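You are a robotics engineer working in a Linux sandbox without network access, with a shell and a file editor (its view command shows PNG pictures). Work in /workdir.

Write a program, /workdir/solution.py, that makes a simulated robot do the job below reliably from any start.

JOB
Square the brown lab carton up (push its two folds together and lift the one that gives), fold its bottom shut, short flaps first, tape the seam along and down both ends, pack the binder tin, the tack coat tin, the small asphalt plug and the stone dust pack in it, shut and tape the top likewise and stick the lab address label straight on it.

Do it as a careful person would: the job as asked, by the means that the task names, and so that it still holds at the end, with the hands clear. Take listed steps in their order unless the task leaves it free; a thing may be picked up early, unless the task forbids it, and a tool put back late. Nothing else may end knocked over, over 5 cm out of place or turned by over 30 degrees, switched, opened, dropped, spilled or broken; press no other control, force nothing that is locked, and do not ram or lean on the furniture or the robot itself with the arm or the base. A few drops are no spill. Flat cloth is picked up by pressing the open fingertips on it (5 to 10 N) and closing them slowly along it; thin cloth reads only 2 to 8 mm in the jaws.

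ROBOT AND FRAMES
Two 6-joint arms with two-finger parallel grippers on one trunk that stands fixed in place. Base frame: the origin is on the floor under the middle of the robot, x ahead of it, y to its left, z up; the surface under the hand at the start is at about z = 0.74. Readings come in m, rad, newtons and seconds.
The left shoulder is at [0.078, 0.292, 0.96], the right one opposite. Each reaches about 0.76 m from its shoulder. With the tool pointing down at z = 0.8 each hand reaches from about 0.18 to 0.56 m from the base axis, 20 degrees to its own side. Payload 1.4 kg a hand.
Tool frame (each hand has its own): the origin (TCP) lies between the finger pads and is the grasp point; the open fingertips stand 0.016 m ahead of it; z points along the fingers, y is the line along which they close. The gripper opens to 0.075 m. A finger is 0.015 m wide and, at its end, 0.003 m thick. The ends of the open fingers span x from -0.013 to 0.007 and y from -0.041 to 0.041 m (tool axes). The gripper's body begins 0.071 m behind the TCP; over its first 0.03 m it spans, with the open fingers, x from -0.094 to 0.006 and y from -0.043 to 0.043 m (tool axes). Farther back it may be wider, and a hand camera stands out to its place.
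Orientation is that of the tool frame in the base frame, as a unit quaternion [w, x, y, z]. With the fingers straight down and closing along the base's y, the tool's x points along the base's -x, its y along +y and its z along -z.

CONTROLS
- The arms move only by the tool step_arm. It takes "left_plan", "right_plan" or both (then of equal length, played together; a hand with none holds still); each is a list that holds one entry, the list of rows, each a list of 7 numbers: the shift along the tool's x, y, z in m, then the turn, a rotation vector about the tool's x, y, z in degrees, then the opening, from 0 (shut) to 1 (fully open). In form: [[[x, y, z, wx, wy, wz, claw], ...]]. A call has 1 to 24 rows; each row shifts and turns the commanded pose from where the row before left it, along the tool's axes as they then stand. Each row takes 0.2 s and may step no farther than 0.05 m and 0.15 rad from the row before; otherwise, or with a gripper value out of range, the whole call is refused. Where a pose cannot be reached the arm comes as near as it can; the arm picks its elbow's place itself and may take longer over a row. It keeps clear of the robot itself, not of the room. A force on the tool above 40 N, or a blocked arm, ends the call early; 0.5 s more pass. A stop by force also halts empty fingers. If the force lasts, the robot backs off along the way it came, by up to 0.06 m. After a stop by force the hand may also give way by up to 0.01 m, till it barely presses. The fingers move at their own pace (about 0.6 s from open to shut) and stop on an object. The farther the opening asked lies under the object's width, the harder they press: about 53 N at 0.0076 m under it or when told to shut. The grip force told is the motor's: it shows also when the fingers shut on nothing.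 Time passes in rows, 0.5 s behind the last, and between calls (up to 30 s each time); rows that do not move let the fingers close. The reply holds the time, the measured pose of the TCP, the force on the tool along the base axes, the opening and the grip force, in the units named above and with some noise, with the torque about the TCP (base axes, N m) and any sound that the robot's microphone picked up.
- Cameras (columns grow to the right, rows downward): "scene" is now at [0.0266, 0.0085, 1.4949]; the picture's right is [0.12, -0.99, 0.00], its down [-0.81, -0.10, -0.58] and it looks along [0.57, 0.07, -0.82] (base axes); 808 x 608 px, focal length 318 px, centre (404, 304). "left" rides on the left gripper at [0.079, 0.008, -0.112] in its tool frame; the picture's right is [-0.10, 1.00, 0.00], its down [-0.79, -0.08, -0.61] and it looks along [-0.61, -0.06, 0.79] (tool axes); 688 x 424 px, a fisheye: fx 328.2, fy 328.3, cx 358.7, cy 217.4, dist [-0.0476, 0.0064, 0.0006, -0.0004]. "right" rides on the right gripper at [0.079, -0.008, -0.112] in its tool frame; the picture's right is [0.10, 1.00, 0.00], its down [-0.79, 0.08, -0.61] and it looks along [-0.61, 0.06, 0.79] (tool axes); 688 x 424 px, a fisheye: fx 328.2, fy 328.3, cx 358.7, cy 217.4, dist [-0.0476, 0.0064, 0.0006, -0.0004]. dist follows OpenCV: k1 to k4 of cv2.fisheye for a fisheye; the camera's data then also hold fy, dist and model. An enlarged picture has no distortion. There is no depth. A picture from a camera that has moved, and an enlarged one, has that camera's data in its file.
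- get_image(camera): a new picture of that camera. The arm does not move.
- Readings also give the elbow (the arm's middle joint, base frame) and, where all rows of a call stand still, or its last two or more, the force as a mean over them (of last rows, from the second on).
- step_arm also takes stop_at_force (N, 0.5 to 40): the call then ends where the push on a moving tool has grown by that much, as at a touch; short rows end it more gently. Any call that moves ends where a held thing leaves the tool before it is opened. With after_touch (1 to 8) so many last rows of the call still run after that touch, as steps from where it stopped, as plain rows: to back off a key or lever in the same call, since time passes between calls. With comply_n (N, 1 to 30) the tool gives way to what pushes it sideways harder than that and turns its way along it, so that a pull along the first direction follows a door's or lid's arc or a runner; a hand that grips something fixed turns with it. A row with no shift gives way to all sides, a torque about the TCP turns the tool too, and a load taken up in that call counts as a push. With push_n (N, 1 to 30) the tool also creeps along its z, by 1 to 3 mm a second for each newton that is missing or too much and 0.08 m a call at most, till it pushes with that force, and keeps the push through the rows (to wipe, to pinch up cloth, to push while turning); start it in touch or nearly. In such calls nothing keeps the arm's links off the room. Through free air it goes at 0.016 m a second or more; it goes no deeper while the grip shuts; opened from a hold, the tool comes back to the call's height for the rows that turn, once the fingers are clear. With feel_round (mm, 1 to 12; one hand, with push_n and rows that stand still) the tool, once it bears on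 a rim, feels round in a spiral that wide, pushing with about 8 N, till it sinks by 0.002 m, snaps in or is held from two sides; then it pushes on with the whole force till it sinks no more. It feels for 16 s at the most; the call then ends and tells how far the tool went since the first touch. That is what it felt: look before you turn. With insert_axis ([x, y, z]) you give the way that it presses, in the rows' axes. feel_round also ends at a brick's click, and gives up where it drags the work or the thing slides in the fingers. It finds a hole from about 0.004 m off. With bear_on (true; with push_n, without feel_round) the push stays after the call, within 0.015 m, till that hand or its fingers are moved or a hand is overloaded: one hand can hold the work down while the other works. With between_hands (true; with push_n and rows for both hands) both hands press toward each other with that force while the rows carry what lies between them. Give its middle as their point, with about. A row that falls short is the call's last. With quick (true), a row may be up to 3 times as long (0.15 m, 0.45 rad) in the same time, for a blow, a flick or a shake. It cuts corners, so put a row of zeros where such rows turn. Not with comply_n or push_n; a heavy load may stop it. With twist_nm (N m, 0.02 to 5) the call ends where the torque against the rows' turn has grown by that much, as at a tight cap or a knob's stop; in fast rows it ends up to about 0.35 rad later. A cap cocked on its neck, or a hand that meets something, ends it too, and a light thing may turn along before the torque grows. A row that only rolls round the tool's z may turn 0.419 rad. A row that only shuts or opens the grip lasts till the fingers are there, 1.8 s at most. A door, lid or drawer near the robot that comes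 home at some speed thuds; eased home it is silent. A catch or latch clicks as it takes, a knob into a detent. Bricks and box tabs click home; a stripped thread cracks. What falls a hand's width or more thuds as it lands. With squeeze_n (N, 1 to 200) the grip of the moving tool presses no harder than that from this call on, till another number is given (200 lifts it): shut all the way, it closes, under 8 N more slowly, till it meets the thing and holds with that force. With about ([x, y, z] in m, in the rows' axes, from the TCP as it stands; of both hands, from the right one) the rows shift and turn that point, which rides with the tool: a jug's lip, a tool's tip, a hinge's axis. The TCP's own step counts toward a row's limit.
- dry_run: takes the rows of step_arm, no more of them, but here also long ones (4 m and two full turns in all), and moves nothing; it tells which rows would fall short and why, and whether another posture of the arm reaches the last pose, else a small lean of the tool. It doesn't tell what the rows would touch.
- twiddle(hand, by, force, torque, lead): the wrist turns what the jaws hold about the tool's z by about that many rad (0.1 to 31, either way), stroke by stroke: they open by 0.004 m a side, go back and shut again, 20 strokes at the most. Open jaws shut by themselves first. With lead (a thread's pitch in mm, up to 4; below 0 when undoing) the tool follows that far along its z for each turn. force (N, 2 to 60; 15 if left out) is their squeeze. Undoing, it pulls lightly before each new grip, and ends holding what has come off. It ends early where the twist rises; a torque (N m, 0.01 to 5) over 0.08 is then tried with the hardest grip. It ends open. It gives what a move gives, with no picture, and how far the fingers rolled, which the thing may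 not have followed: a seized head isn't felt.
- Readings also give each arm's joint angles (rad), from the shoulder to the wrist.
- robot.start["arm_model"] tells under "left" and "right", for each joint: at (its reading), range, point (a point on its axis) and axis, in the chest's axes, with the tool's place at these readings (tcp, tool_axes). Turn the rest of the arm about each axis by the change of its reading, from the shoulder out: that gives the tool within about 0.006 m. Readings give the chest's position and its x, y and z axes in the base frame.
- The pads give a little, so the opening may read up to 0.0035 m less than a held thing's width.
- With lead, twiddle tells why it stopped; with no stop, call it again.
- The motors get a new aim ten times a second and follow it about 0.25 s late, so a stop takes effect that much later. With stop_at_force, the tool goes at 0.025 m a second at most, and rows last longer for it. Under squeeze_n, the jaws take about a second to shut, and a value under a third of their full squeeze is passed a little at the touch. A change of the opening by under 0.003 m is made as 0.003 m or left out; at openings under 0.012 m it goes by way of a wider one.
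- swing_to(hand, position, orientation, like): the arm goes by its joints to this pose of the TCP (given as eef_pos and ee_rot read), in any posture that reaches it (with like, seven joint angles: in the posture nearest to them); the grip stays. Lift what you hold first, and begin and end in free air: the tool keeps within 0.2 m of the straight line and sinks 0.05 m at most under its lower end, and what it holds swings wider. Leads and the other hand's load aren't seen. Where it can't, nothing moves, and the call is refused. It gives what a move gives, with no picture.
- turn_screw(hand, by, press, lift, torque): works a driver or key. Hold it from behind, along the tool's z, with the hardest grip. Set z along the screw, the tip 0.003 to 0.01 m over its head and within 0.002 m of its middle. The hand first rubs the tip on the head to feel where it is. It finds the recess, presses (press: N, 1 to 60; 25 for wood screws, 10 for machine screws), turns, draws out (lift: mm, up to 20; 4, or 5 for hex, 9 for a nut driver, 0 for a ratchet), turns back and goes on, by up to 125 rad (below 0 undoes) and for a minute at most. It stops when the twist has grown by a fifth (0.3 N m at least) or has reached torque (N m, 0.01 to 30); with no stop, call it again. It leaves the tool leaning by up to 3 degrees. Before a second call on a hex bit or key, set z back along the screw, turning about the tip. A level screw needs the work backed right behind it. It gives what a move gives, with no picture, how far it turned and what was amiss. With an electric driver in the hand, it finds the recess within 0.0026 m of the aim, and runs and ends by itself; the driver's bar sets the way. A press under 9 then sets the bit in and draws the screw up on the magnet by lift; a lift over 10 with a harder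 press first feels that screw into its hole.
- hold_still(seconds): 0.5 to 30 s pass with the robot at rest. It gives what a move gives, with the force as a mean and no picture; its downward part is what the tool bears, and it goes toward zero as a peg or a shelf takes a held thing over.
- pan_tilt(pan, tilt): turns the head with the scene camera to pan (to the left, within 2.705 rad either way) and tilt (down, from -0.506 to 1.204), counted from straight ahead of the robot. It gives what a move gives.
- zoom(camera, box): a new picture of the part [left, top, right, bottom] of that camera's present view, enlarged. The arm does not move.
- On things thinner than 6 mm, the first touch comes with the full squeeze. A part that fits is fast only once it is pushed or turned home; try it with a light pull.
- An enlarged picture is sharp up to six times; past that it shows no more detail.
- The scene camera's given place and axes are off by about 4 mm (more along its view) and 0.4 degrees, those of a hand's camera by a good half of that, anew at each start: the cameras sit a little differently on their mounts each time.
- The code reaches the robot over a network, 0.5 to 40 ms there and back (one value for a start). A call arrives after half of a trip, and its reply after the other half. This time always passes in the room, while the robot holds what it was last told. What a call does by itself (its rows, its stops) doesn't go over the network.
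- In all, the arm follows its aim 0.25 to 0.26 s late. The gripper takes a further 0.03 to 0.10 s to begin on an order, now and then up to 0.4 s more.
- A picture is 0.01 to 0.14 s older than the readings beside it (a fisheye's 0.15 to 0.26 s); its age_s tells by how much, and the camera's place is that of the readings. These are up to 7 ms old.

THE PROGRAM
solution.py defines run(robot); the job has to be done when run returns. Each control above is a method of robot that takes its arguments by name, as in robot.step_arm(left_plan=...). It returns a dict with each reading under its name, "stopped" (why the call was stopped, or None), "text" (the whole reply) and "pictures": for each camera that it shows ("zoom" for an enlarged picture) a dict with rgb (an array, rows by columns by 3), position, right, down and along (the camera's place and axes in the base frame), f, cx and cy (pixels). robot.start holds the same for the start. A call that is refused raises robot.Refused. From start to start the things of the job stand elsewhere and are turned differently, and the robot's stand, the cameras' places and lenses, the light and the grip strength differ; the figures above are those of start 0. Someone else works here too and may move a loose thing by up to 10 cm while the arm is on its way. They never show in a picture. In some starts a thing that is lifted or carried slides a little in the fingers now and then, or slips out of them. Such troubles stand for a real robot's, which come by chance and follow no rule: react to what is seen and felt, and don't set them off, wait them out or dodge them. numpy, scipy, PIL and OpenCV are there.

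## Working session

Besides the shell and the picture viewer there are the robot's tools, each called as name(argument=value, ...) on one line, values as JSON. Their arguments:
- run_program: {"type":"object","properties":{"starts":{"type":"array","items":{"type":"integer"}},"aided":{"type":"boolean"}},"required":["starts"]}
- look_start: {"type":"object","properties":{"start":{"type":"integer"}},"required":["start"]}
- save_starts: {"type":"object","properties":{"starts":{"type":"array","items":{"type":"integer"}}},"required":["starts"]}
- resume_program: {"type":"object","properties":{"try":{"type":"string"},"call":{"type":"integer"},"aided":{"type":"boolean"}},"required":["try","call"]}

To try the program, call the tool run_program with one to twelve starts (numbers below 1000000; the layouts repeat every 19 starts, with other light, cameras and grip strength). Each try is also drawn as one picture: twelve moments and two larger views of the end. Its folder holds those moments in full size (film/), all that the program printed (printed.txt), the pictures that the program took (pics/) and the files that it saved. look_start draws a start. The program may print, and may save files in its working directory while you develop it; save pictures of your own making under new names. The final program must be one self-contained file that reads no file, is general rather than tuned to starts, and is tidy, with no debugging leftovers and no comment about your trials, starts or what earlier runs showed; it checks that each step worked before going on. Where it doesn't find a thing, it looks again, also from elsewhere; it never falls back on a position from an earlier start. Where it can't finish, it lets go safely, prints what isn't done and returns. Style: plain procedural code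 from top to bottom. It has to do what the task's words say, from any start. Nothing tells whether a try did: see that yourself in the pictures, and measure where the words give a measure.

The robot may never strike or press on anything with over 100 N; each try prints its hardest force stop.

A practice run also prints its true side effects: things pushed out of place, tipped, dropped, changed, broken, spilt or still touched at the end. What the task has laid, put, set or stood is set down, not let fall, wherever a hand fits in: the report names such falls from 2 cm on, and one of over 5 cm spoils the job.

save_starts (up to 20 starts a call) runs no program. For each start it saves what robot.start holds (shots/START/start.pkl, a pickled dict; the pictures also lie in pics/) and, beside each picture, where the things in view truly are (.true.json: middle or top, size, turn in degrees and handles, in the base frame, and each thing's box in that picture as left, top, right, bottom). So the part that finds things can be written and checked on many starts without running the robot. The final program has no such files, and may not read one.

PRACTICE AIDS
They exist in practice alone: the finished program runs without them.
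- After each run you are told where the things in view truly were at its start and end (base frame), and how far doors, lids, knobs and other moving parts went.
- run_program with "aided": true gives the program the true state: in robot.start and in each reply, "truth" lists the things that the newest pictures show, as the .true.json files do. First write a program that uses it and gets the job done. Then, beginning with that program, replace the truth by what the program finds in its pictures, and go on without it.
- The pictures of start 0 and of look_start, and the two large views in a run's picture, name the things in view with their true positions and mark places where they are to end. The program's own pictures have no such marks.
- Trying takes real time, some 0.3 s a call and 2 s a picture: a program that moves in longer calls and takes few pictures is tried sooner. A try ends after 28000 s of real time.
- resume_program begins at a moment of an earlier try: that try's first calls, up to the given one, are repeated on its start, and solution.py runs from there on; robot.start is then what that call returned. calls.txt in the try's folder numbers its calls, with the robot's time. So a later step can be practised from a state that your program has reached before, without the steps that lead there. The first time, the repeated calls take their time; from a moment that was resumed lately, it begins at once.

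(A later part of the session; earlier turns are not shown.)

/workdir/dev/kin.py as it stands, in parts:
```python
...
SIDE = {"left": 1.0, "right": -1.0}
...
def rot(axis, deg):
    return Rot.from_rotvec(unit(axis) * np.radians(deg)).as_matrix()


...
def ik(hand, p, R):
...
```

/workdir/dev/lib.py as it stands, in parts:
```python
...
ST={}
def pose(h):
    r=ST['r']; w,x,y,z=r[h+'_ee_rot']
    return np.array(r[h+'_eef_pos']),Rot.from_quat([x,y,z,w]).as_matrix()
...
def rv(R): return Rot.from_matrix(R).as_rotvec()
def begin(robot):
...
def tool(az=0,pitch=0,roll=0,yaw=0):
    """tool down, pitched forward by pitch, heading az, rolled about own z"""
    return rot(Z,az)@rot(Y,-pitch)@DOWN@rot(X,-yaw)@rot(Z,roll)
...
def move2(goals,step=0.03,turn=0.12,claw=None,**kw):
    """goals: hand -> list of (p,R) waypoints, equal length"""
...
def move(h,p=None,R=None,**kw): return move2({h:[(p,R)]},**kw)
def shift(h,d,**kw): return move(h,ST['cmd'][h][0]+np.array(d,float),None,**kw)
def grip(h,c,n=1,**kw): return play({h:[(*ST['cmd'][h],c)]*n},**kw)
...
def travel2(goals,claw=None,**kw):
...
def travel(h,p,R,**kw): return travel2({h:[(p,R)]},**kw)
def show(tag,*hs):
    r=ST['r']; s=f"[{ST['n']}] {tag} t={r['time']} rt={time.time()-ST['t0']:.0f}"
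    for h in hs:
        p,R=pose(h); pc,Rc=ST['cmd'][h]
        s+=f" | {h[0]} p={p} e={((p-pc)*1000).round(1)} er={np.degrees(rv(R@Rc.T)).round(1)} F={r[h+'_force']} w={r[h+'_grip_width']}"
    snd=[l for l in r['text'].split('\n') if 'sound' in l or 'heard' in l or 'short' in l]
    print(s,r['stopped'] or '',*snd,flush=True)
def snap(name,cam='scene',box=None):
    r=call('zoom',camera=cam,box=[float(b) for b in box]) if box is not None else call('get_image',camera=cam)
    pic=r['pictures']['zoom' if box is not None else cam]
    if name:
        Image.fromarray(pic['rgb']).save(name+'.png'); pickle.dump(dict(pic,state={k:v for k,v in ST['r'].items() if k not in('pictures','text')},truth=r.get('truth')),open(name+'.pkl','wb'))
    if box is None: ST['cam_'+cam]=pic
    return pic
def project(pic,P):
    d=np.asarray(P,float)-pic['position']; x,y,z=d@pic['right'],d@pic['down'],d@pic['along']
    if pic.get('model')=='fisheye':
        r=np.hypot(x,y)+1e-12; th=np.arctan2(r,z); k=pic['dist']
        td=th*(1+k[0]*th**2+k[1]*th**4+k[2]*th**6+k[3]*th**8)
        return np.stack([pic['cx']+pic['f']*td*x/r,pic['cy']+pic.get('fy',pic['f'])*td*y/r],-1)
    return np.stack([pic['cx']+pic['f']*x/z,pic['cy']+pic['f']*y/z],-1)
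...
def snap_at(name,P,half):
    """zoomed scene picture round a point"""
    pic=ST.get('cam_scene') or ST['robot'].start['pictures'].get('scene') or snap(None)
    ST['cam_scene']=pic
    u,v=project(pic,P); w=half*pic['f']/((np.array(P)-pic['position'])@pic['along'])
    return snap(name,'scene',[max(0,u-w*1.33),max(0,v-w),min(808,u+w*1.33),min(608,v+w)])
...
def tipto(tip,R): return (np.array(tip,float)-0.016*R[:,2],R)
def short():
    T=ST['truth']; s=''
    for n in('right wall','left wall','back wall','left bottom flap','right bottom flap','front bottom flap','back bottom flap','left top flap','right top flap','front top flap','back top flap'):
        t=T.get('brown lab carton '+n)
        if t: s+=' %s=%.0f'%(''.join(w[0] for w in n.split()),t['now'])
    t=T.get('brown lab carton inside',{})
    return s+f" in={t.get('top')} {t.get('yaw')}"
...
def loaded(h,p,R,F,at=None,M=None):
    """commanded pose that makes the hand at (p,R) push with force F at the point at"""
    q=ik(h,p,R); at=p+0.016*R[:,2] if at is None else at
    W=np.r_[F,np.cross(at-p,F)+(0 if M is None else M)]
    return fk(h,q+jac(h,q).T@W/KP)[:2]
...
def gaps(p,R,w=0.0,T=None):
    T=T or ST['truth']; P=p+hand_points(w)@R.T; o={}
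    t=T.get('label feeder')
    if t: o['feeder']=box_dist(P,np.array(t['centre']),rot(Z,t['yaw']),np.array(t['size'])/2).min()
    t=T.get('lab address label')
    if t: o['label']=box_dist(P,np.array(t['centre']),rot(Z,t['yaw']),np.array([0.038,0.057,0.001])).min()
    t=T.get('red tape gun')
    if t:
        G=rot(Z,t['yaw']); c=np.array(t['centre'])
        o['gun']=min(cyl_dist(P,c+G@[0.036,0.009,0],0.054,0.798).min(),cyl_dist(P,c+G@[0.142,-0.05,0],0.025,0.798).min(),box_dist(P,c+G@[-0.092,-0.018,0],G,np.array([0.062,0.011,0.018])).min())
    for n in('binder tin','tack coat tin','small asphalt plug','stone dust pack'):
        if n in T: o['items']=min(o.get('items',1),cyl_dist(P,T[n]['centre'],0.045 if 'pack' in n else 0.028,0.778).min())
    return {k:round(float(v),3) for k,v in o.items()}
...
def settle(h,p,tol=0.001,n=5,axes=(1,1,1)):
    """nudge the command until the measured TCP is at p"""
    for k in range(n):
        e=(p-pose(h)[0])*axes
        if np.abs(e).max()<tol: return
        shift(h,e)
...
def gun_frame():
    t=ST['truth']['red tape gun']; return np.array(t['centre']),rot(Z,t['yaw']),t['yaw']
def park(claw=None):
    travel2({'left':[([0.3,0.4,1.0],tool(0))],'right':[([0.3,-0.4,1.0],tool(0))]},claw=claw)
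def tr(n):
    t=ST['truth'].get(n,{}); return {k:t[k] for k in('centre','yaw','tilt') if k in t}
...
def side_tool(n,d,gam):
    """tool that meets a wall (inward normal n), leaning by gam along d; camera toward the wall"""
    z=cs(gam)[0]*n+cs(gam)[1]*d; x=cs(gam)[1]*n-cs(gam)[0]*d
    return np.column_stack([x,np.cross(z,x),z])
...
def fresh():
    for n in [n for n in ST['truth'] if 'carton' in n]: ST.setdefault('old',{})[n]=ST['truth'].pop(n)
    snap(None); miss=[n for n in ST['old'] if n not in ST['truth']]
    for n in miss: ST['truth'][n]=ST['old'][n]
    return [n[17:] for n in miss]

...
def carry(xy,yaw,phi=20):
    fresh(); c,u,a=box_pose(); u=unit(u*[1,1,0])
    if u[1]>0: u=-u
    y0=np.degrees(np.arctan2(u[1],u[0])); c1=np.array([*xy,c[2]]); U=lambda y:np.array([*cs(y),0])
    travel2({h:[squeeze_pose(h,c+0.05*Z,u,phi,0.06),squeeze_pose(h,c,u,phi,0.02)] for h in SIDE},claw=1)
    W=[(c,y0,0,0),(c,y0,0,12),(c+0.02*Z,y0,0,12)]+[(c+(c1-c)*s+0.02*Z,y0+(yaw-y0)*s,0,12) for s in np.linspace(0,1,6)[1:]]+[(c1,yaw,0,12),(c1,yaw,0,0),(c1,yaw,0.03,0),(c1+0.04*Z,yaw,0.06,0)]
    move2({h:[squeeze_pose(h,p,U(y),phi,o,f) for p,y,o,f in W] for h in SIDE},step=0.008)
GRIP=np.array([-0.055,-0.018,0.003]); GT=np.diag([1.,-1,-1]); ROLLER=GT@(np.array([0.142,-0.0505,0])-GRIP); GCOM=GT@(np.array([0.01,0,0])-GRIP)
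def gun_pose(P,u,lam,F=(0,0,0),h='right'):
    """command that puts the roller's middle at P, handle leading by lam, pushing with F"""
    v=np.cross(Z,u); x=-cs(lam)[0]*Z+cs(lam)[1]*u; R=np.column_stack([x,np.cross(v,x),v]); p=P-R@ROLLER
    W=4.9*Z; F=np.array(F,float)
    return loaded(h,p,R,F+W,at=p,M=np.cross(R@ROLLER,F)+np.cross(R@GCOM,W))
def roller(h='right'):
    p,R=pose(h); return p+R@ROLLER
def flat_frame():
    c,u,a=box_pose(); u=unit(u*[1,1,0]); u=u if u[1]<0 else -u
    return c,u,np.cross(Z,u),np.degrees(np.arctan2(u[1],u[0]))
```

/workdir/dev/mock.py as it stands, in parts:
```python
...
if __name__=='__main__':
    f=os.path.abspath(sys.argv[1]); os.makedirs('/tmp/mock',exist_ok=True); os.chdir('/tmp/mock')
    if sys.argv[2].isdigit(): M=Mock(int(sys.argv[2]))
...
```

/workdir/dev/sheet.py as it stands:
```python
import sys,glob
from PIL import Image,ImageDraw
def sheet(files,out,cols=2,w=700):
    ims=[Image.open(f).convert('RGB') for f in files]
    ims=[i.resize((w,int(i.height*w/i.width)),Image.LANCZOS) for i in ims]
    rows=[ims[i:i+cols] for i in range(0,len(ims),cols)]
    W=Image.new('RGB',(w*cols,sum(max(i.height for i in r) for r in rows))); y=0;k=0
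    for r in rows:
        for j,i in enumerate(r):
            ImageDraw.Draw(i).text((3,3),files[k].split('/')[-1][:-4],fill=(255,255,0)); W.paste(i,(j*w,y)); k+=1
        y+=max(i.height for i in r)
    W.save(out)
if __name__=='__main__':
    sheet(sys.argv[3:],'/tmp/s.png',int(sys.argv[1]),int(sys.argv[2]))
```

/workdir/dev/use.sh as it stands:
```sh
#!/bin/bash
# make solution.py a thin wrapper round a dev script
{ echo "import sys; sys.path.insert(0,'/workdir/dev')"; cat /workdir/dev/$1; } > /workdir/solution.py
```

```bash
cd /workdir; cat > dev/e29.py <<'E'
from lib import *
def run(robot):
    begin(robot); T=ST['truth']; h='left'
    c,u,v,yaw=flat_frame(); R=side_tool(u,-Z,60)@rot(Z,180); P=c+0.055*Z-0.12*u
    move(h,*tipto(P+0.015*Z,R),step=0.01); move(h,*tipto(P+0.065*Z,R),step=0.01); travel(h,[0.3,0.3,1.0],tool(0))
    carry([0.41,-0.14],-90,phi=30); travel('right',[0.3,-0.45,1.0],tool(0))
    snap(None); g,G,gy=gun_frame(); R=tool(gy); P=g+G@[-0.07,-0.018,0]; P[2]=0.772
    travel('right',P+0.1*Z,R,claw=0.7); move('right',P+0.01*Z,step=0.015); settle('right',P); grip('right',0,n=4)
    move('right',P+0.04*Z,step=0.01); P=P-0.06*Y; move('right',P+0.04*Z,tool(60),turn=0.08); move('right',P+0.005*Z,step=0.008); grip('right',0.7,n=3); shift('right',0.08*Z); snap(None)
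    if os.getcwd()=='/tmp/mock': T['red tape gun']=dict(T['red tape gun'],yaw=60,centre=P-rot(Z,60)@[-0.07,-0.018,0.003])
    g,G,gy=gun_frame(); R=tool(gy-180); P=g+G@GRIP; P[2]=0.772
    travel('right',P+0.08*Z,R); move('right',P+0.01*Z,step=0.015); settle('right',P); grip('right',0,n=4)
    shift('right',0.15*Z,step=0.015)
    fresh(); c,u,v,yaw=flat_frame()
    if os.getcwd()=='/tmp/mock': c=np.array([0.41,-0.14,0.876])
    R=side_tool(u,-Z,55)@rot(Z,180); P=c+0.055*Z-0.06*u
    travel2({h:[tipto(P+0.08*Z-0.15*u,R),tipto(P+0.07*Z,R)]},claw=1)
    for z,f in((0.035,0),(0.03,10),(0.015,14),(0,16),(0,20)): move(h,*loaded(h,*tipto(P+z*Z,R),-f*Z),step=0.008)
    hold=(P,R); fresh()
    if os.getcwd()!='/tmp/mock': c,u,v,yaw=flat_frame()
    ST['V'].update(c=c,u=u); h='right'
    def rep(tag,pic=None):
        r=ST['r']
        if pic: snap_at(pic,c-0.03*u+0.05*Z,0.16)
        d=roller()-c; g=lambda n: T['brown lab carton '+n]['now']; p,R=pose(h); pc,Rc=ST['cmd'][h]
        print(ST['n'],tag,r['time'],'roller',np.array([d@u,d@v,d@Z]).round(3),'lam',round(np.degrees(np.arcsin(R[:,0]@u))),'dq',(ik(h,pc,Rc)-ik(h,p,R)).round(2)[3:],'er',round(np.linalg.norm(rv(R@Rc.T)),2),'box',(flat_frame()[0]-c).round(3),g('front bottom flap'),g('back bottom flap'),r['stopped'] or '',*[l for l in r['text'].split('\n') if 'heard' in l])
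        if r['stopped']: raise SystemExit
    P=lambda a,z: c+a*u+z*Z-0.004*v
    travel2({h:[gun_pose(P(0.28,0.06),u,0),gun_pose(P(0.165,-0.005),u,-5)]}); rep('near')
    move(h,*gun_pose(P(0.141,-0.005),u,-5,-4*u),step=0.006); rep('4N','a')
    move2({h:[gun_pose(P(0.141,0.03),u,-5,-4*u+0.5*Z),gun_pose(P(0.137,0.055),u,-5,-1.5*u+0.5*Z)]},step=0.004); rep('up')
    move2({h:[gun_pose(P(0.128,0.067),u,-5,-0.5*u),gun_pose(P(0.122,0.067),u,-5,-8*Z-1*u)]},step=0.005); rep('corner','b')
    move(h,*gun_pose(P(0.02,0.067),u,-5,-9*Z-1*u),step=0.006); rep('top','c')
    Q,R=hold; move('left',*tipto(Q+0.01*Z,R),step=0.01); move('left',*tipto(Q+0.05*Z-0.05*u,R),step=0.015); rep('left off','d')
    travel('left',[0.33,0.42,0.95],tool(-75,60)); rep('left away')
    move(h,*gun_pose(P(-0.05,0.067),u,25,-9*Z-1*u),step=0.006,turn=0.04); rep('top','e')
    move(h,*gun_pose(P(-0.11,0.067),u,50,-7*Z-1*u),step=0.006,turn=0.04); rep('top','f'); snap('f2','left')
    for a in(-0.125,-0.135,-0.143):
        move(h,*gun_pose(P(a,0.067),u,52,-5*Z-0.5*u),step=0.004); rep('edge'); 
    snap('g2','left')
    move(h,*gun_pose(P(-0.141,0.0),u,52,-0.5*Z),step=0.004); rep('down','h'); snap('h2','left')
    for lam in(45,38,31,24,17,10):
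        move(h,*gun_pose(P(-0.141,0.0),u,lam,-0.5*Z),step=0.005,turn=0.03); rep('tilt'); snap('t%d'%lam,'left')
        if 'snap' in ST['r']['text']: break
    move(h,*gun_pose(P(-0.18,0.02),u,15),step=0.006); rep('off','i'); snap('i2','left')
E
dev/use.sh e29.py; python3 dev/mock.py dev/e29.py 051_start9 391 2>&1 | grep -E "MOCK|Error|Trace|!!"
```

```text
   MOCK call 13 right gun -0.011 [ 0.4002 -0.4669  0.772 ]
   MOCK call 14 right gun -0.011 [ 0.4002 -0.4669  0.782 ]
   MOCK call 17 right gun -0.0 [ 0.4002 -0.5269  0.777 ]
   MOCK call 23 right gun 0.002 [ 0.4077 -0.5139  0.772 ]
  !! limit left [0.33 0.42 0.95] [ 0.784   0.4803  1.5989  1.7749 -0.849   2.4263]
   MOCK call 47 left limit [0.3942 0.3399 0.9408] [ 0.3632  0.4973  1.46    1.5671 -0.7369  1.9497]
```

```bash
cd /workdir; sed -i "s/travel('left',\[0.33,0.42,0.95\],tool(-75,60))/travel('left',[0.36,0.29,0.87],tool(0,0,90,-45))/" dev/e29.py; dev/use.sh e29.py; python3 dev/mock.py dev/e29.py 051_start9 391 2>&1 | grep -E "MOCK|Error|Trace|!!"
```

```text
   MOCK call 13 right gun -0.011 [ 0.4002 -0.4669  0.772 ]
   MOCK call 14 right gun -0.011 [ 0.4002 -0.4669  0.782 ]
   MOCK call 17 right gun -0.0 [ 0.4002 -0.5269  0.777 ]
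   MOCK call 23 right gun 0.002 [ 0.4077 -0.5139  0.772 ]
```

resume_program(try="051_start9", call=274, aided=true)

```text
start 9: the program ran to its end; ended at 515 s after 72 calls; force stops 0; side effects: lc gun is still touched; picture: runs/056_start9/film.png
truly, at the start (base frame, m): binder tin middle [0.692, 0.063, 0.758], turned -178.0 degrees; brown lab carton inside top [0.415, 0.135, 0.828], turned -90.0 degrees; tack coat tin middle [0.658, -0.103, 0.758], turned 163.0 degrees; small asphalt plug middle [0.718, -0.337, 0.759], turned -10.0 degrees; stone dust pack middle [0.635, 0.306, 0.757], turned -151.0 degrees; lab address label middle [0.455, 0.38, 0.815], turned -90.0 degrees; brown lab carton back bottom flap middle [0.366, -0.035, 0.752], turned to 0.0 degrees (shut 90.0, open 0.0); brown lab carton back wall middle [0.46, -0.035, 0.752], turned to 178.0 degrees (shut 90.0, open 0.0); brown lab carton left bottom flap middle [0.37, 0.175, 0.749], turned to 0.0 degrees (shut 90.0, open 0.0); brown lab carton front bottom flap middle [0.366, 0.135, 0.742], turned to 0.0 degrees (shut 90.0, open 0.0); brown lab carton left wall middle [0.46, 0.175, 0.749], turned to 2.0 degrees (shut 90.0, open 0.0); label feeder middle [0.481, 0.38, 0.777], turned -90.0 degrees; brown lab carton back top flap middle [0.554, -0.035, 0.752], turned to 0.0 degrees (shut 90.0, open 0.0); red tape gun middle [0.466, -0.271, 0.769], turned 10.0 degrees; brown lab carton left top flap middle [0.55, 0.175, 0.749], turned to 0.0 degrees (shut 90.0, open 0.0); brown lab carton front top flap middle [0.554, 0.135, 0.742], turned to 0.0 degrees (shut 90.0, open 0.0)
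truly, at the end (base frame, m): brown lab carton middle [0.317, -0.137, 0.876], turned -88.0 degrees; binder tin middle [0.692, 0.063, 0.758], turned -178.0 degrees; brown lab carton inside top [0.404, -0.134, 0.921], turned -88.0 degrees; tack coat tin middle [0.658, -0.103, 0.758], turned 163.0 degrees; small asphalt plug middle [0.718, -0.337, 0.759], turned -10.0 degrees; stone dust pack middle [0.635, 0.306, 0.757], turned -151.0 degrees; lab address label middle [0.455, 0.38, 0.815], turned -90.0 degrees; red tape gun middle [0.402, 0.038, 1.043], turned -84.0 degrees; label feeder middle [0.481, 0.38, 0.777], turned -90.0 degrees; brown lab carton left bottom flap middle [0.4, -0.052, 0.914], turned to 102.5 degrees (shut 90.0, open 0.0); brown lab carton left wall middle [0.4, -0.01, 0.876], turned to 88.2 degrees (shut 90.0, open 0.0); brown lab carton front bottom flap middle [0.36, -0.135, 0.927], turned to 90.6 degrees (shut 90.0, open 0.0); brown lab carton back bottom flap middle [0.448, -0.137, 0.927], turned to 90.5 degrees (shut 90.0, open 0.0); brown lab carton back wall middle [0.491, -0.136, 0.876], turned to 91.8 degrees (shut 90.0, open 0.0); brown lab carton left top flap middle [0.4, -0.01, 0.787], turned to -0.0 degrees (shut 90.0, open 0.0); brown lab carton right bottom flap middle [0.408, -0.221, 0.912], turned to 105.1 degrees (shut 90.0, open 0.0)
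truly, parts that move: brown lab carton back bottom flap turns from 90 (shut) to 0 (open) degrees: 0 at the start, 0 to 90.7 on the way, 90.5 at the end; brown lab carton back wall turns from 90 (shut) to 0 (open) degrees: 178 at the start, 91.8 to 178 on the way, 91.8 at the end; brown lab carton left bottom flap turns from 90 (shut) to 0 (open) degrees: 0 at the start, 0 to 102.6 on the way, 102.5 at the end; brown lab carton front bottom flap turns from 90 (shut) to 0 (open) degrees: 0 at the start, 0 to 90.6 on the way, 90.6 at the end; brown lab carton left wall turns from 90 (shut) to 0 (open) degrees: 2 at the start, 2 to 88.2 on the way, 88.2 at the end; brown lab carton back top flap turns from 90 (shut) to 0 (open) degrees: 0 at the start, -1.3 to 4.3 on the way, 3.3 at the end; brown lab carton left top flap turns from 90 (shut) to 0 (open) degrees: 0 at the start, 0 to 0 on the way, -0 at the end; brown lab carton front top flap turns from 90 (shut) to 0 (open) degrees: 0 at the start, -3.2 to 2.3 on the way, -0 at the end
37 near 462.2 roller [ 0.164  0.001 -0.002] lam -5 dq [-0.09  0.   -0.01] er 0.16 box [ 0.    -0.003  0.   ] 87.5 90.7 
39 4N 464.3 roller [0.144 0.004 0.002] lam -5 dq [-0.07  0.08  0.08] er 0.16 box [ 0.    -0.003  0.   ] 87.6 90.7 
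40 up 468.9 roller [0.137 0.008 0.067] lam -5 dq [-0.07  0.03  0.02] er 0.13 box [ 0.    -0.003  0.   ] 87.6 90.7  heard: rip, rip
42 corner 473.3 roller [ 0.117 -0.003  0.067] lam -6 dq [ 0.09  0.01 -0.04] er 0.11 box [ 0.001 -0.003  0.   ] 90.6 90.7 
44 top 477.4 roller [ 0.019 -0.002  0.068] lam -6 dq [ 0.12  0.02 -0.04] er 0.18 box [ 0.002 -0.003  0.   ] 90.6 90.7  heard: rip, rip
47 left off 482.5 roller [ 0.018 -0.002  0.068] lam -6 dq [ 0.12  0.01 -0.04] er 0.18 box [ 0.001 -0.003  0.   ] 90.6 90.7 
48 left away 485.5 roller [ 0.017 -0.002  0.068] lam -6 dq [ 0.12  0.01 -0.04] er 0.18 box [ 0.002 -0.003  0.   ] 90.6 90.7 
51 top 492.8 roller [-0.058 -0.003  0.064] lam 23 dq [0.01 0.01 0.02] er 0.03 box [-0.001 -0.003  0.   ] 90.6 90.6  heard: rip
53 top 498.3 roller [-0.122 -0.     0.063] lam 46 dq [-0.04  0.01  0.04] er 0.07 box [-0.001 -0.003  0.   ] 90.6 90.6  heard: rip, rip, rip
55 edge 500.1 roller [-0.142 -0.002  0.046] lam 48 dq [-0.05 -0.   -0.05] er 0.04 box [-0.001 -0.003  0.   ] 90.6 90.6 
56 edge 501.2 roller [-0.156  0.001  0.045] lam 47 dq [-0.02 -0.01 -0.05] er 0.02 box [-0.001 -0.003  0.   ] 90.6 90.6 
57 edge 502.2 roller [-0.165  0.001  0.045] lam 46 dq [-0.02 -0.01 -0.05] er 0.02 box [-0.001 -0.003  0.   ] 90.6 90.6 
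60 down 505.7 roller [-0.148 -0.     0.005] lam 50 dq [-0.03 -0.   -0.05] er 0.02 box [-0.001 -0.003  0.   ] 90.6 90.6 
62 tilt 507.6 roller [-0.146 -0.003 -0.001] lam 44 dq [-0.02  0.   -0.04] er 0.02 box [-0.001 -0.003  0.   ] 90.6 90.6 
64 tilt 509.3 roller [-0.147 -0.001  0.001] lam 37 dq [-0.03 -0.   -0.04] er 0.03 box [-0.001 -0.003  0.   ] 90.6 90.6 
66 tilt 511.0 roller [-0.147 -0.002  0.   ] lam 30 dq [-0.03  0.   -0.04] er 0.04 box [-0.001 -0.003  0.   ] 90.6 90.6 
68 tilt 512.7 roller [-0.152 -0.001  0.004] lam 22 dq [-0.05 -0.   -0.04] er 0.03 box [-0.001 -0.004  0.   ] 90.6 90.6  heard: snap
71 off 514.6 roller [-0.184 -0.001  0.021] lam 14 dq [-0.06 -0.01 -0.04] er 0.07 box [-0.001 -0.004  0.   ] 90.6 90.5
```

```bash
cd /workdir/runs/056_start9; python3 ../../dev/sheet.py 3 620 d.png f2.png g2.png h2.png t24.png i2.png i.png t31.png h.png
```

```text
(no output)
```

View /tmp/s.png

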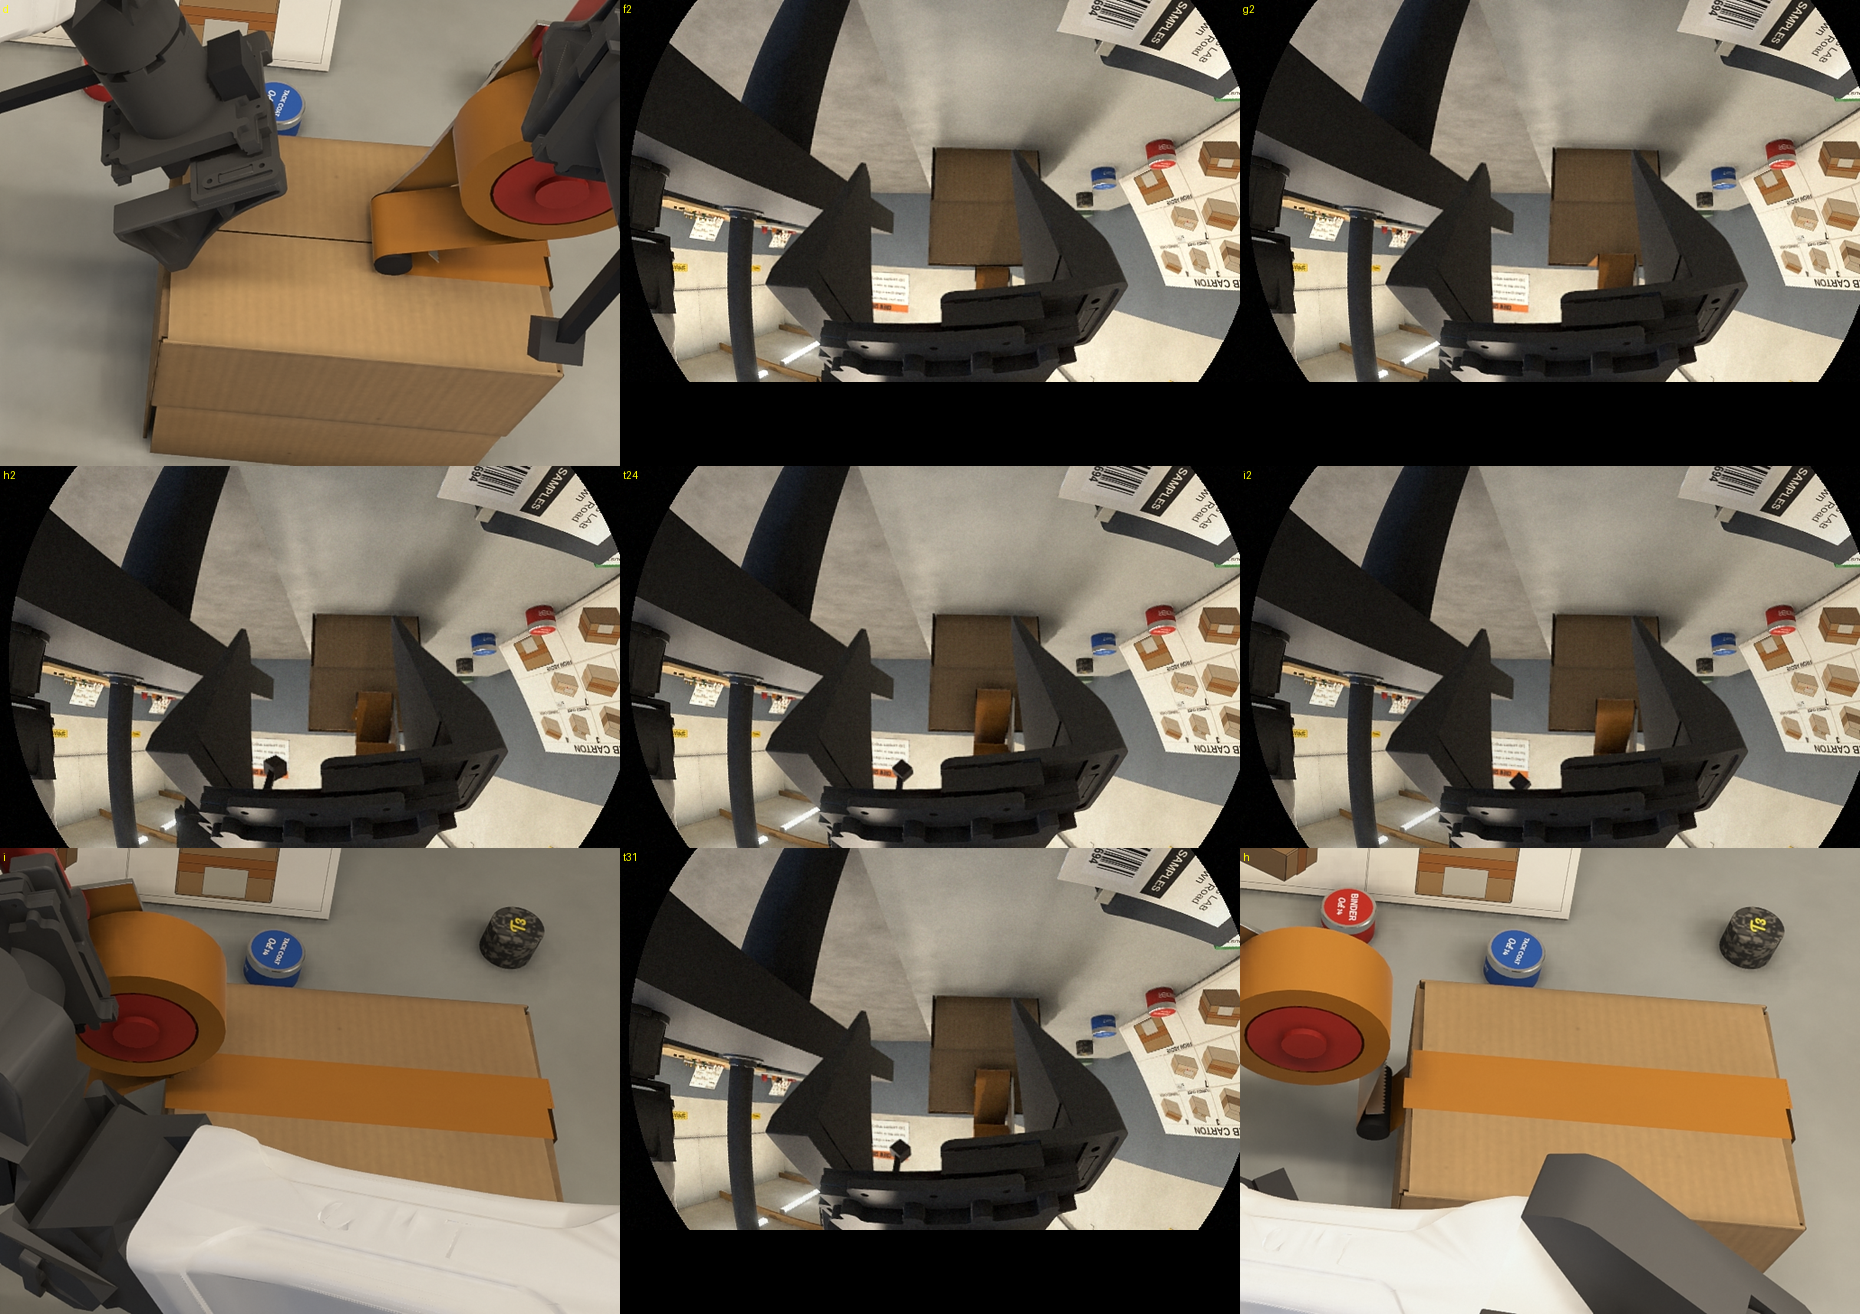

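```bash
cd /workdir
cat > dev/e30.py <<'E'
from lib import *
def run(robot):
    begin(robot); T=ST['truth']; h='right'; V=ST['V']; c,u=V['c'],V['u']; v=np.cross(Z,u)
    P=lambda a,z: c+a*u+z*Z
    move(h,*gun_pose(P(-0.185,0.11),u,5),step=0.015); move(h,*gun_pose(P(0.26,0.11),u,0),step=0.03)
    G=np.array([0.4077,-0.5139,0.772]); R=tool(-120)
    travel(h,G+0.15*Z,R); move(h,G+0.03*Z,step=0.015); settle(h,G+0.012*Z); show('low',h); snap(None); print(tr('red tape gun'))
    move(h,ST['cmd'][h][0]-0.025*Z,step=0.005); show('down',h); grip(h,0.8,n=3); shift(h,0.1*Z); snap('a'); print(tr('red tape gun'))
    fresh(); c,u,v,yaw=flat_frame()
    for h in SIDE:
        n=u*SIDE[h]; W=c-0.129*n+0.02*Z
        R=tool(0,0,90*SIDE[h],-15*SIDE[h]) if h=='left' else tool(0,0,-90,15)
        travel(h,W-0.07*n+0.05*Z-0.03*v,R,claw=1); pic=snap(h+'0',h); a,b=project(pic,W); snap(h+'1',h,[a-110,max(0,b-80),a+110,b+80])
    park(); snap_at('b',c,0.2)
E
dev/use.sh e30.py; python3 dev/mock.py dev/e30.py 056_start9 516 2>&1 | grep -E "MOCK|Error|Trace|!!"; tail -1 runs/056_start9/calls.txt
```

```text
   MOCK call 12 left gun -0.011 [0.3677 0.0624 0.946 ]
   MOCK call 19 left gun -0.011 [0.3774 0.0934 0.9505]
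346 514.9 s get_image
```

resume_program(try="056_start9", call=346, aided=true)

```text
start 9: the program crashed; ended at 514 s after 0 calls; force stops 0; side effects: none; picture: runs/057_start9/film.png
truly, at the start (base frame, m): binder tin middle [0.692, 0.063, 0.758], turned -178.0 degrees; brown lab carton inside top [0.415, 0.135, 0.828], turned -90.0 degrees; tack coat tin middle [0.658, -0.103, 0.758], turned 163.0 degrees; small asphalt plug middle [0.718, -0.337, 0.759], turned -10.0 degrees; stone dust pack middle [0.635, 0.306, 0.757], turned -151.0 degrees; lab address label middle [0.455, 0.38, 0.815], turned -90.0 degrees; brown lab carton back bottom flap middle [0.366, -0.035, 0.752], turned to 0.0 degrees (shut 90.0, open 0.0); brown lab carton back wall middle [0.46, -0.035, 0.752], turned to 178.0 degrees (shut 90.0, open 0.0); brown lab carton left bottom flap middle [0.37, 0.175, 0.749], turned to 0.0 degrees (shut 90.0, open 0.0); brown lab carton front bottom flap middle [0.366, 0.135, 0.742], turned to 0.0 degrees (shut 90.0, open 0.0); brown lab carton left wall middle [0.46, 0.175, 0.749], turned to 2.0 degrees (shut 90.0, open 0.0); label feeder middle [0.481, 0.38, 0.777], turned -90.0 degrees; brown lab carton back top flap middle [0.554, -0.035, 0.752], turned to 0.0 degrees (shut 90.0, open 0.0); red tape gun middle [0.466, -0.271, 0.769], turned 10.0 degrees; brown lab carton left top flap middle [0.55, 0.175, 0.749], turned to 0.0 degrees (shut 90.0, open 0.0); brown lab carton front top flap middle [0.554, 0.135, 0.742], turned to 0.0 degrees (shut 90.0, open 0.0)
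truly, at the end (base frame, m): brown lab carton middle [0.316, 0.08, 0.869], turned 16.0 degrees; binder tin middle [0.692, 0.063, 0.758], turned -178.0 degrees; brown lab carton inside top [0.387, 0.147, 0.868], turned 16.0 degrees; tack coat tin middle [0.658, -0.103, 0.758], turned 163.0 degrees; small asphalt plug middle [0.718, -0.337, 0.759], turned -10.0 degrees; stone dust pack middle [0.635, 0.306, 0.757], turned -151.0 degrees; lab address label middle [0.455, 0.38, 0.815], turned -90.0 degrees; brown lab carton right wall middle [0.401, 0.104, 0.995], turned to 89.3 degrees (shut 90.0, open 0.0); brown lab carton right top flap middle [0.426, 0.018, 0.995], turned to 0.1 degrees (shut 90.0, open 0.0); brown lab carton right bottom flap middle [0.39, 0.14, 0.953], turned to 102.3 degrees (shut 90.0, open 0.0); brown lab carton back bottom flap middle [0.428, 0.193, 0.869], turned to 52.4 degrees (shut 90.0, open 0.0); brown lab carton front bottom flap middle [0.327, 0.163, 0.868], turned to 52.6 degrees (shut 90.0, open 0.0); brown lab carton front top flap middle [0.342, -0.011, 0.869], turned to -0.4 degrees (shut 90.0, open 0.0); brown lab carton back wall middle [0.483, 0.128, 0.868], turned to 90.7 degrees (shut 90.0, open 0.0); label feeder middle [0.481, 0.38, 0.777], turned -90.0 degrees; brown lab carton left bottom flap middle [0.387, 0.141, 0.784], turned to 100.6 degrees (shut 90.0, open 0.0)
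truly, parts that move: brown lab carton back bottom flap turns from 90 (shut) to 0 (open) degrees: 0 at the start, 0 to 90.7 on the way, 52.4 at the end; brown lab carton back wall turns from 90 (shut) to 0 (open) degrees: 178 at the start, 90.7 to 178 on the way, 90.7 at the end; brown lab carton left bottom flap turns from 90 (shut) to 0 (open) degrees: 0 at the start, 0 to 102.6 on the way, 100.6 at the end; brown lab carton front bottom flap turns from 90 (shut) to 0 (open) degrees: 0 at the start, 0 to 90.6 on the way, 52.6 at the end; brown lab carton left wall turns from 90 (shut) to 0 (open) degrees: 2 at the start, 2 to 88.8 on the way, 88.8 at the end; brown lab carton back top flap turns from 90 (shut) to 0 (open) degrees: 0 at the start, -1.3 to 1.7 on the way, 1.4 at the end; brown lab carton left top flap turns from 90 (shut) to 0 (open) degrees: 0 at the start, 0 to 0 on the way, -0 at the end; brown lab carton front top flap turns from 90 (shut) to 0 (open) degrees: 0 at the start, -0.7 to 2.3 on the way, -0.4 at the end
no command log for this moment [514.       0.3447   0.301    0.8761   0.3939   0.0699   1.0341] 0.028999999999999915
Traceback (most recent call last):
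  File "solution.py", line 4, in run
    begin(robot); T=ST['truth']; h='right'; V=ST['V']; c,u=V['c'],V['u']; v=np.cross(Z,u)
                                                           ~^^^^^
KeyError: 'c'
```

```bash
cd /workdir/runs/057_start9; python3 ../../dev/sheet.py 3 620 left0.png left1.png a.png right0.png right1.png b.png
```

```text
Traceback (most recent call last):
  File "/workdir/runs/057_start9/../../dev/sheet.py", line 14, in <module>
    sheet(sys.argv[3:],'/tmp/s.png',int(sys.argv[1]),int(sys.argv[2]))
    ~~~~~^^^^^^^^^^^^^^^^^^^^^^^^^^^^^^^^^^^^^^^^^^^^^^^^^^^^^^^^^^^^^
  File "/workdir/runs/057_start9/../../dev/sheet.py", line 4, in sheet
    ims=[Image.open(f).convert('RGB') for f in files]
         ~~~~~~~~~~^^^
FileNotFoundError: [Errno 2] No such file or directory: 'left0.png'
```

View /tmp/s.png

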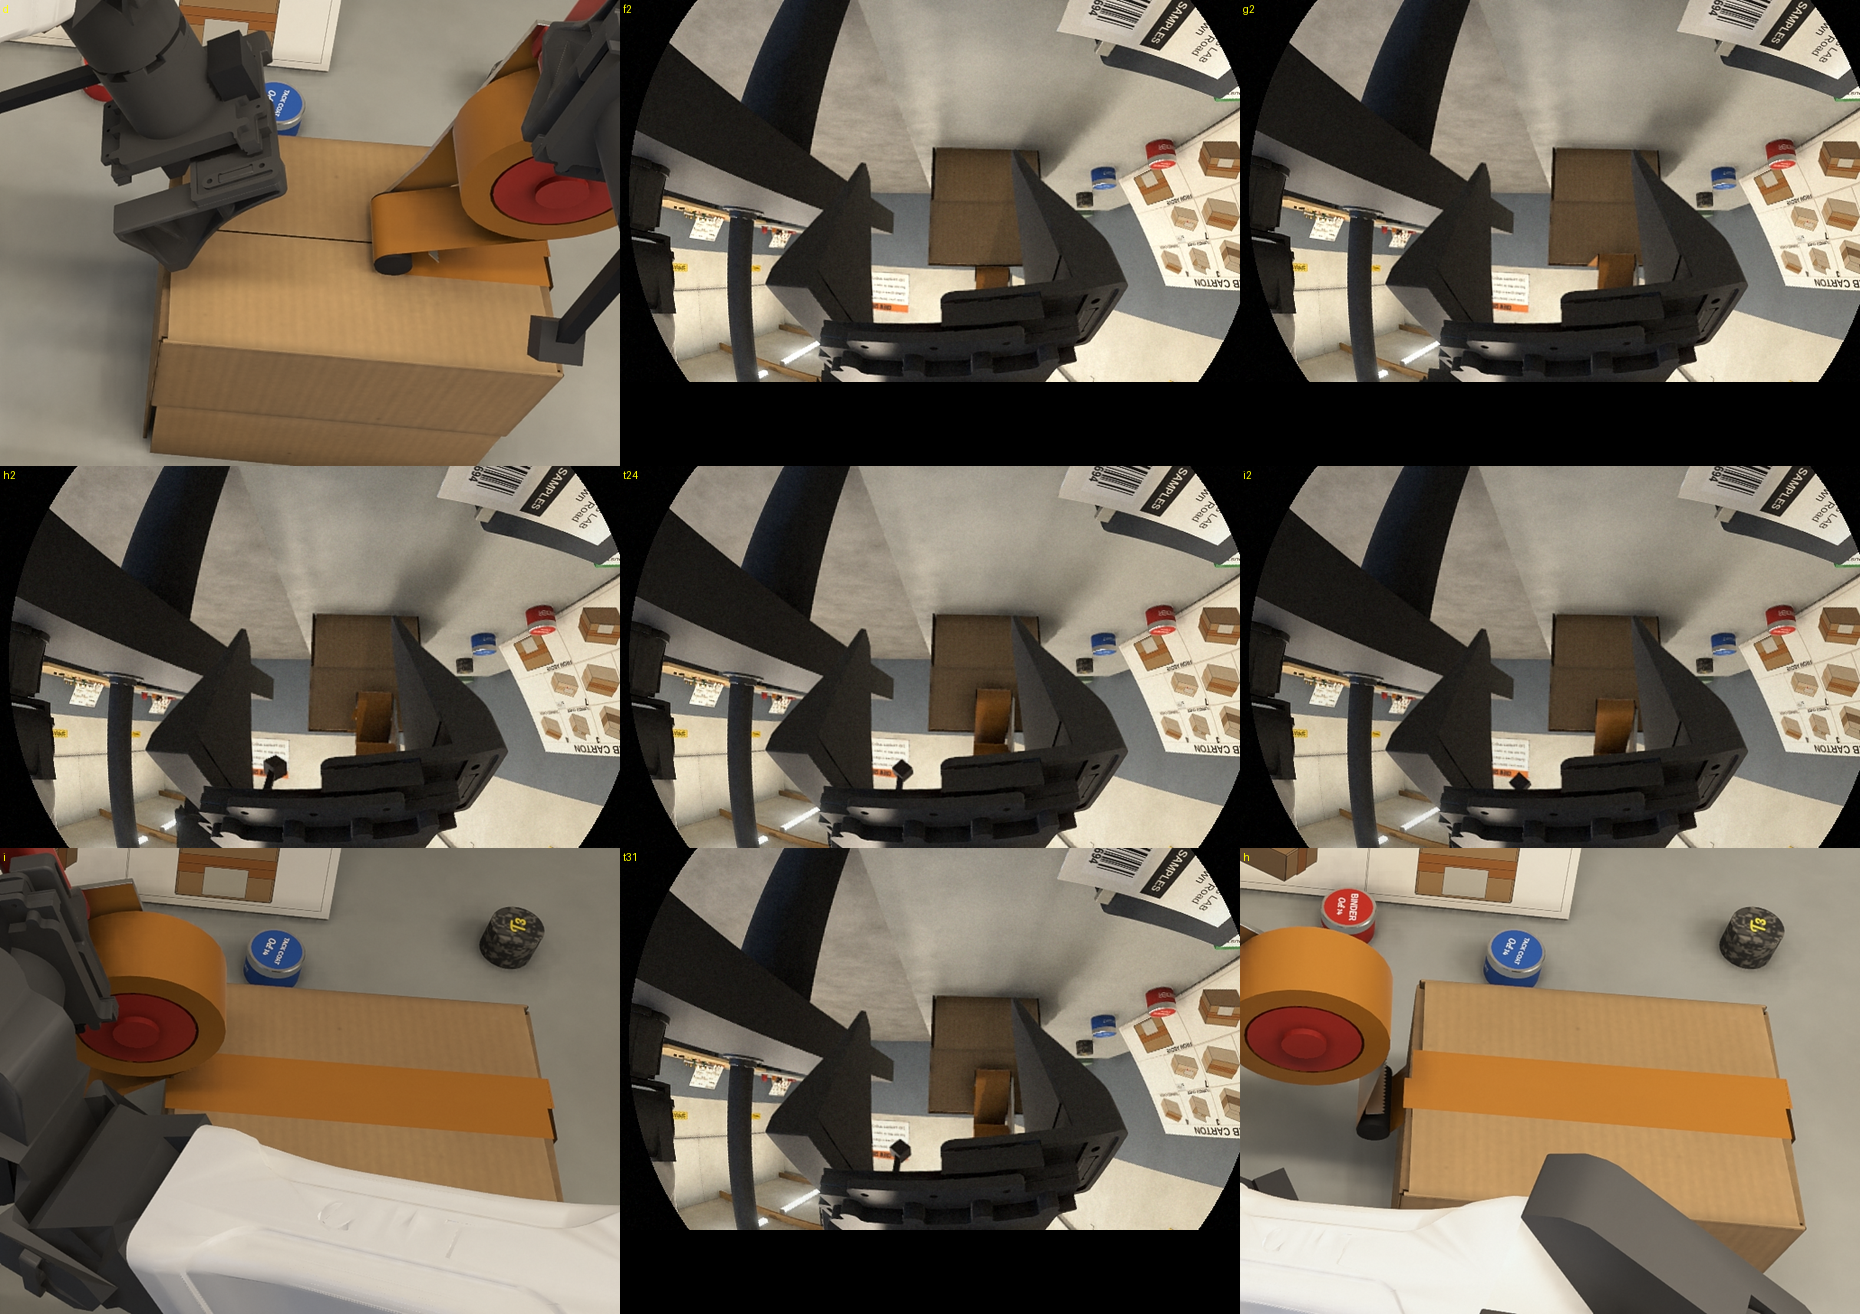

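View /workdir/runs/057_start9/film.png

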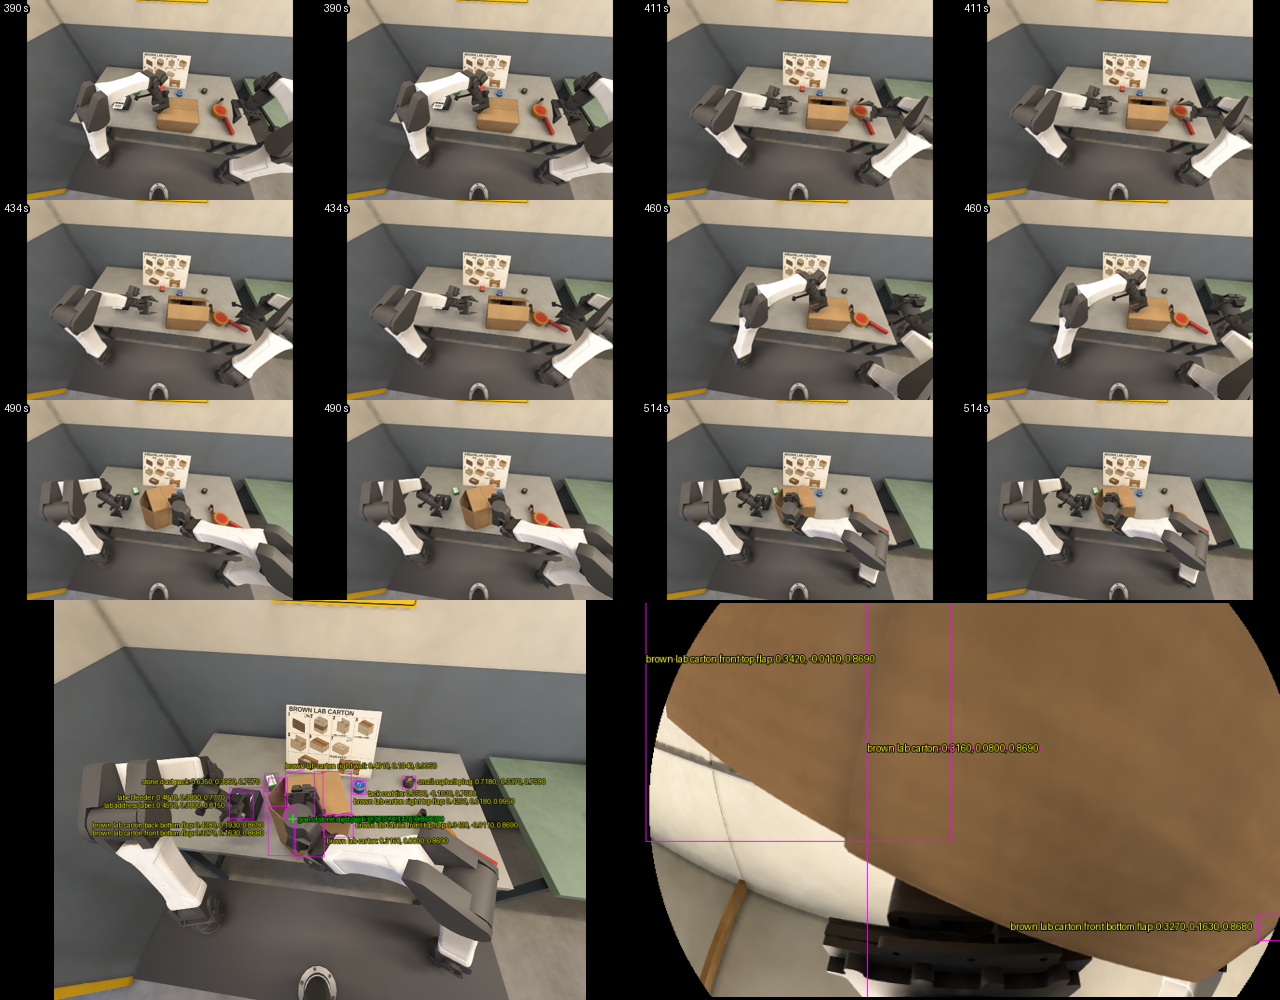

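```bash
cd /workdir/runs; diff <(cut -c1-60 056_start9/calls.txt) <(cut -c1-60 057_start9/calls.txt) | head -12; head -3 057_start9/calls.txt; sed -n '270,300p' 056_start9/calls.txt | tr '\n' ';'; echo;  sed -n '270,300p' 057_start9/calls.txt | tr '\n' ';'
```

```text
295,346c295,346
< 295 434.3 s step_arm
< 296 435.1 s step_arm
< 297 436.6 s step_arm
< 298 437.4 s step_arm
< 299 438.9 s step_arm
< 300 441.4 s step_arm
< 301 441.5 s get_image
< 302 446.9 s step_arm
< 303 447.8 s step_arm
< 304 449.4 s step_arm
< 305 451.5 s step_arm
1 2.8 s step_arm
2 2.8 s get_image
3 4.4 s step_arm
270 389.0 s step_arm;271 389.1 s get_image;272 390.2 s step_arm;273 390.3 s get_image;274 390.3 s zoom;275 392.9 s step_arm;276 394.4 s step_arm;277 397.6 s step_arm;278 397.6 s get_image;279 401.6 s step_arm;280 406.9 s step_arm;281 410.9 s step_arm;282 414.0 s step_arm;283 414.1 s get_image;284 415.6 s step_arm;285 417.5 s step_arm;286 418.2 s step_arm;287 419.0 s step_arm;288 420.5 s step_arm;289 422.1 s step_arm;290 424.9 s step_arm;291 426.4 s step_arm;292 427.8 s step_arm;293 428.9 s step_arm;294 429.0 s get_image;295 434.3 s step_arm;296 435.1 s step_arm;297 436.6 s step_arm;298 437.4 s step_arm;299 438.9 s step_arm;300 441.4 s step_arm;
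270 389.0 s step_arm;271 389.1 s get_image;272 390.2 s step_arm;273 390.3 s get_image;274 390.3 s zoom;275 392.9 s step_arm;276 394.4 s step_arm;277 397.6 s step_arm;278 397.6 s get_image;279 401.6 s step_arm;280 406.9 s step_arm;281 410.9 s step_arm;282 414.0 s step_arm;283 414.1 s get_image;284 415.6 s step_arm;285 417.5 s step_arm;286 418.2 s step_arm;287 419.0 s step_arm;288 420.5 s step_arm;289 422.1 s step_arm;290 424.9 s step_arm;291 426.4 s step_arm;292 427.8 s step_arm;293 428.9 s step_arm;294 429.0 s get_image;295 434.4 s step_arm;296 435.2 s step_arm;297 436.7 s step_arm;298 437.5 s step_arm;299 439.0 s step_arm;300 440.9 s step_arm;
```

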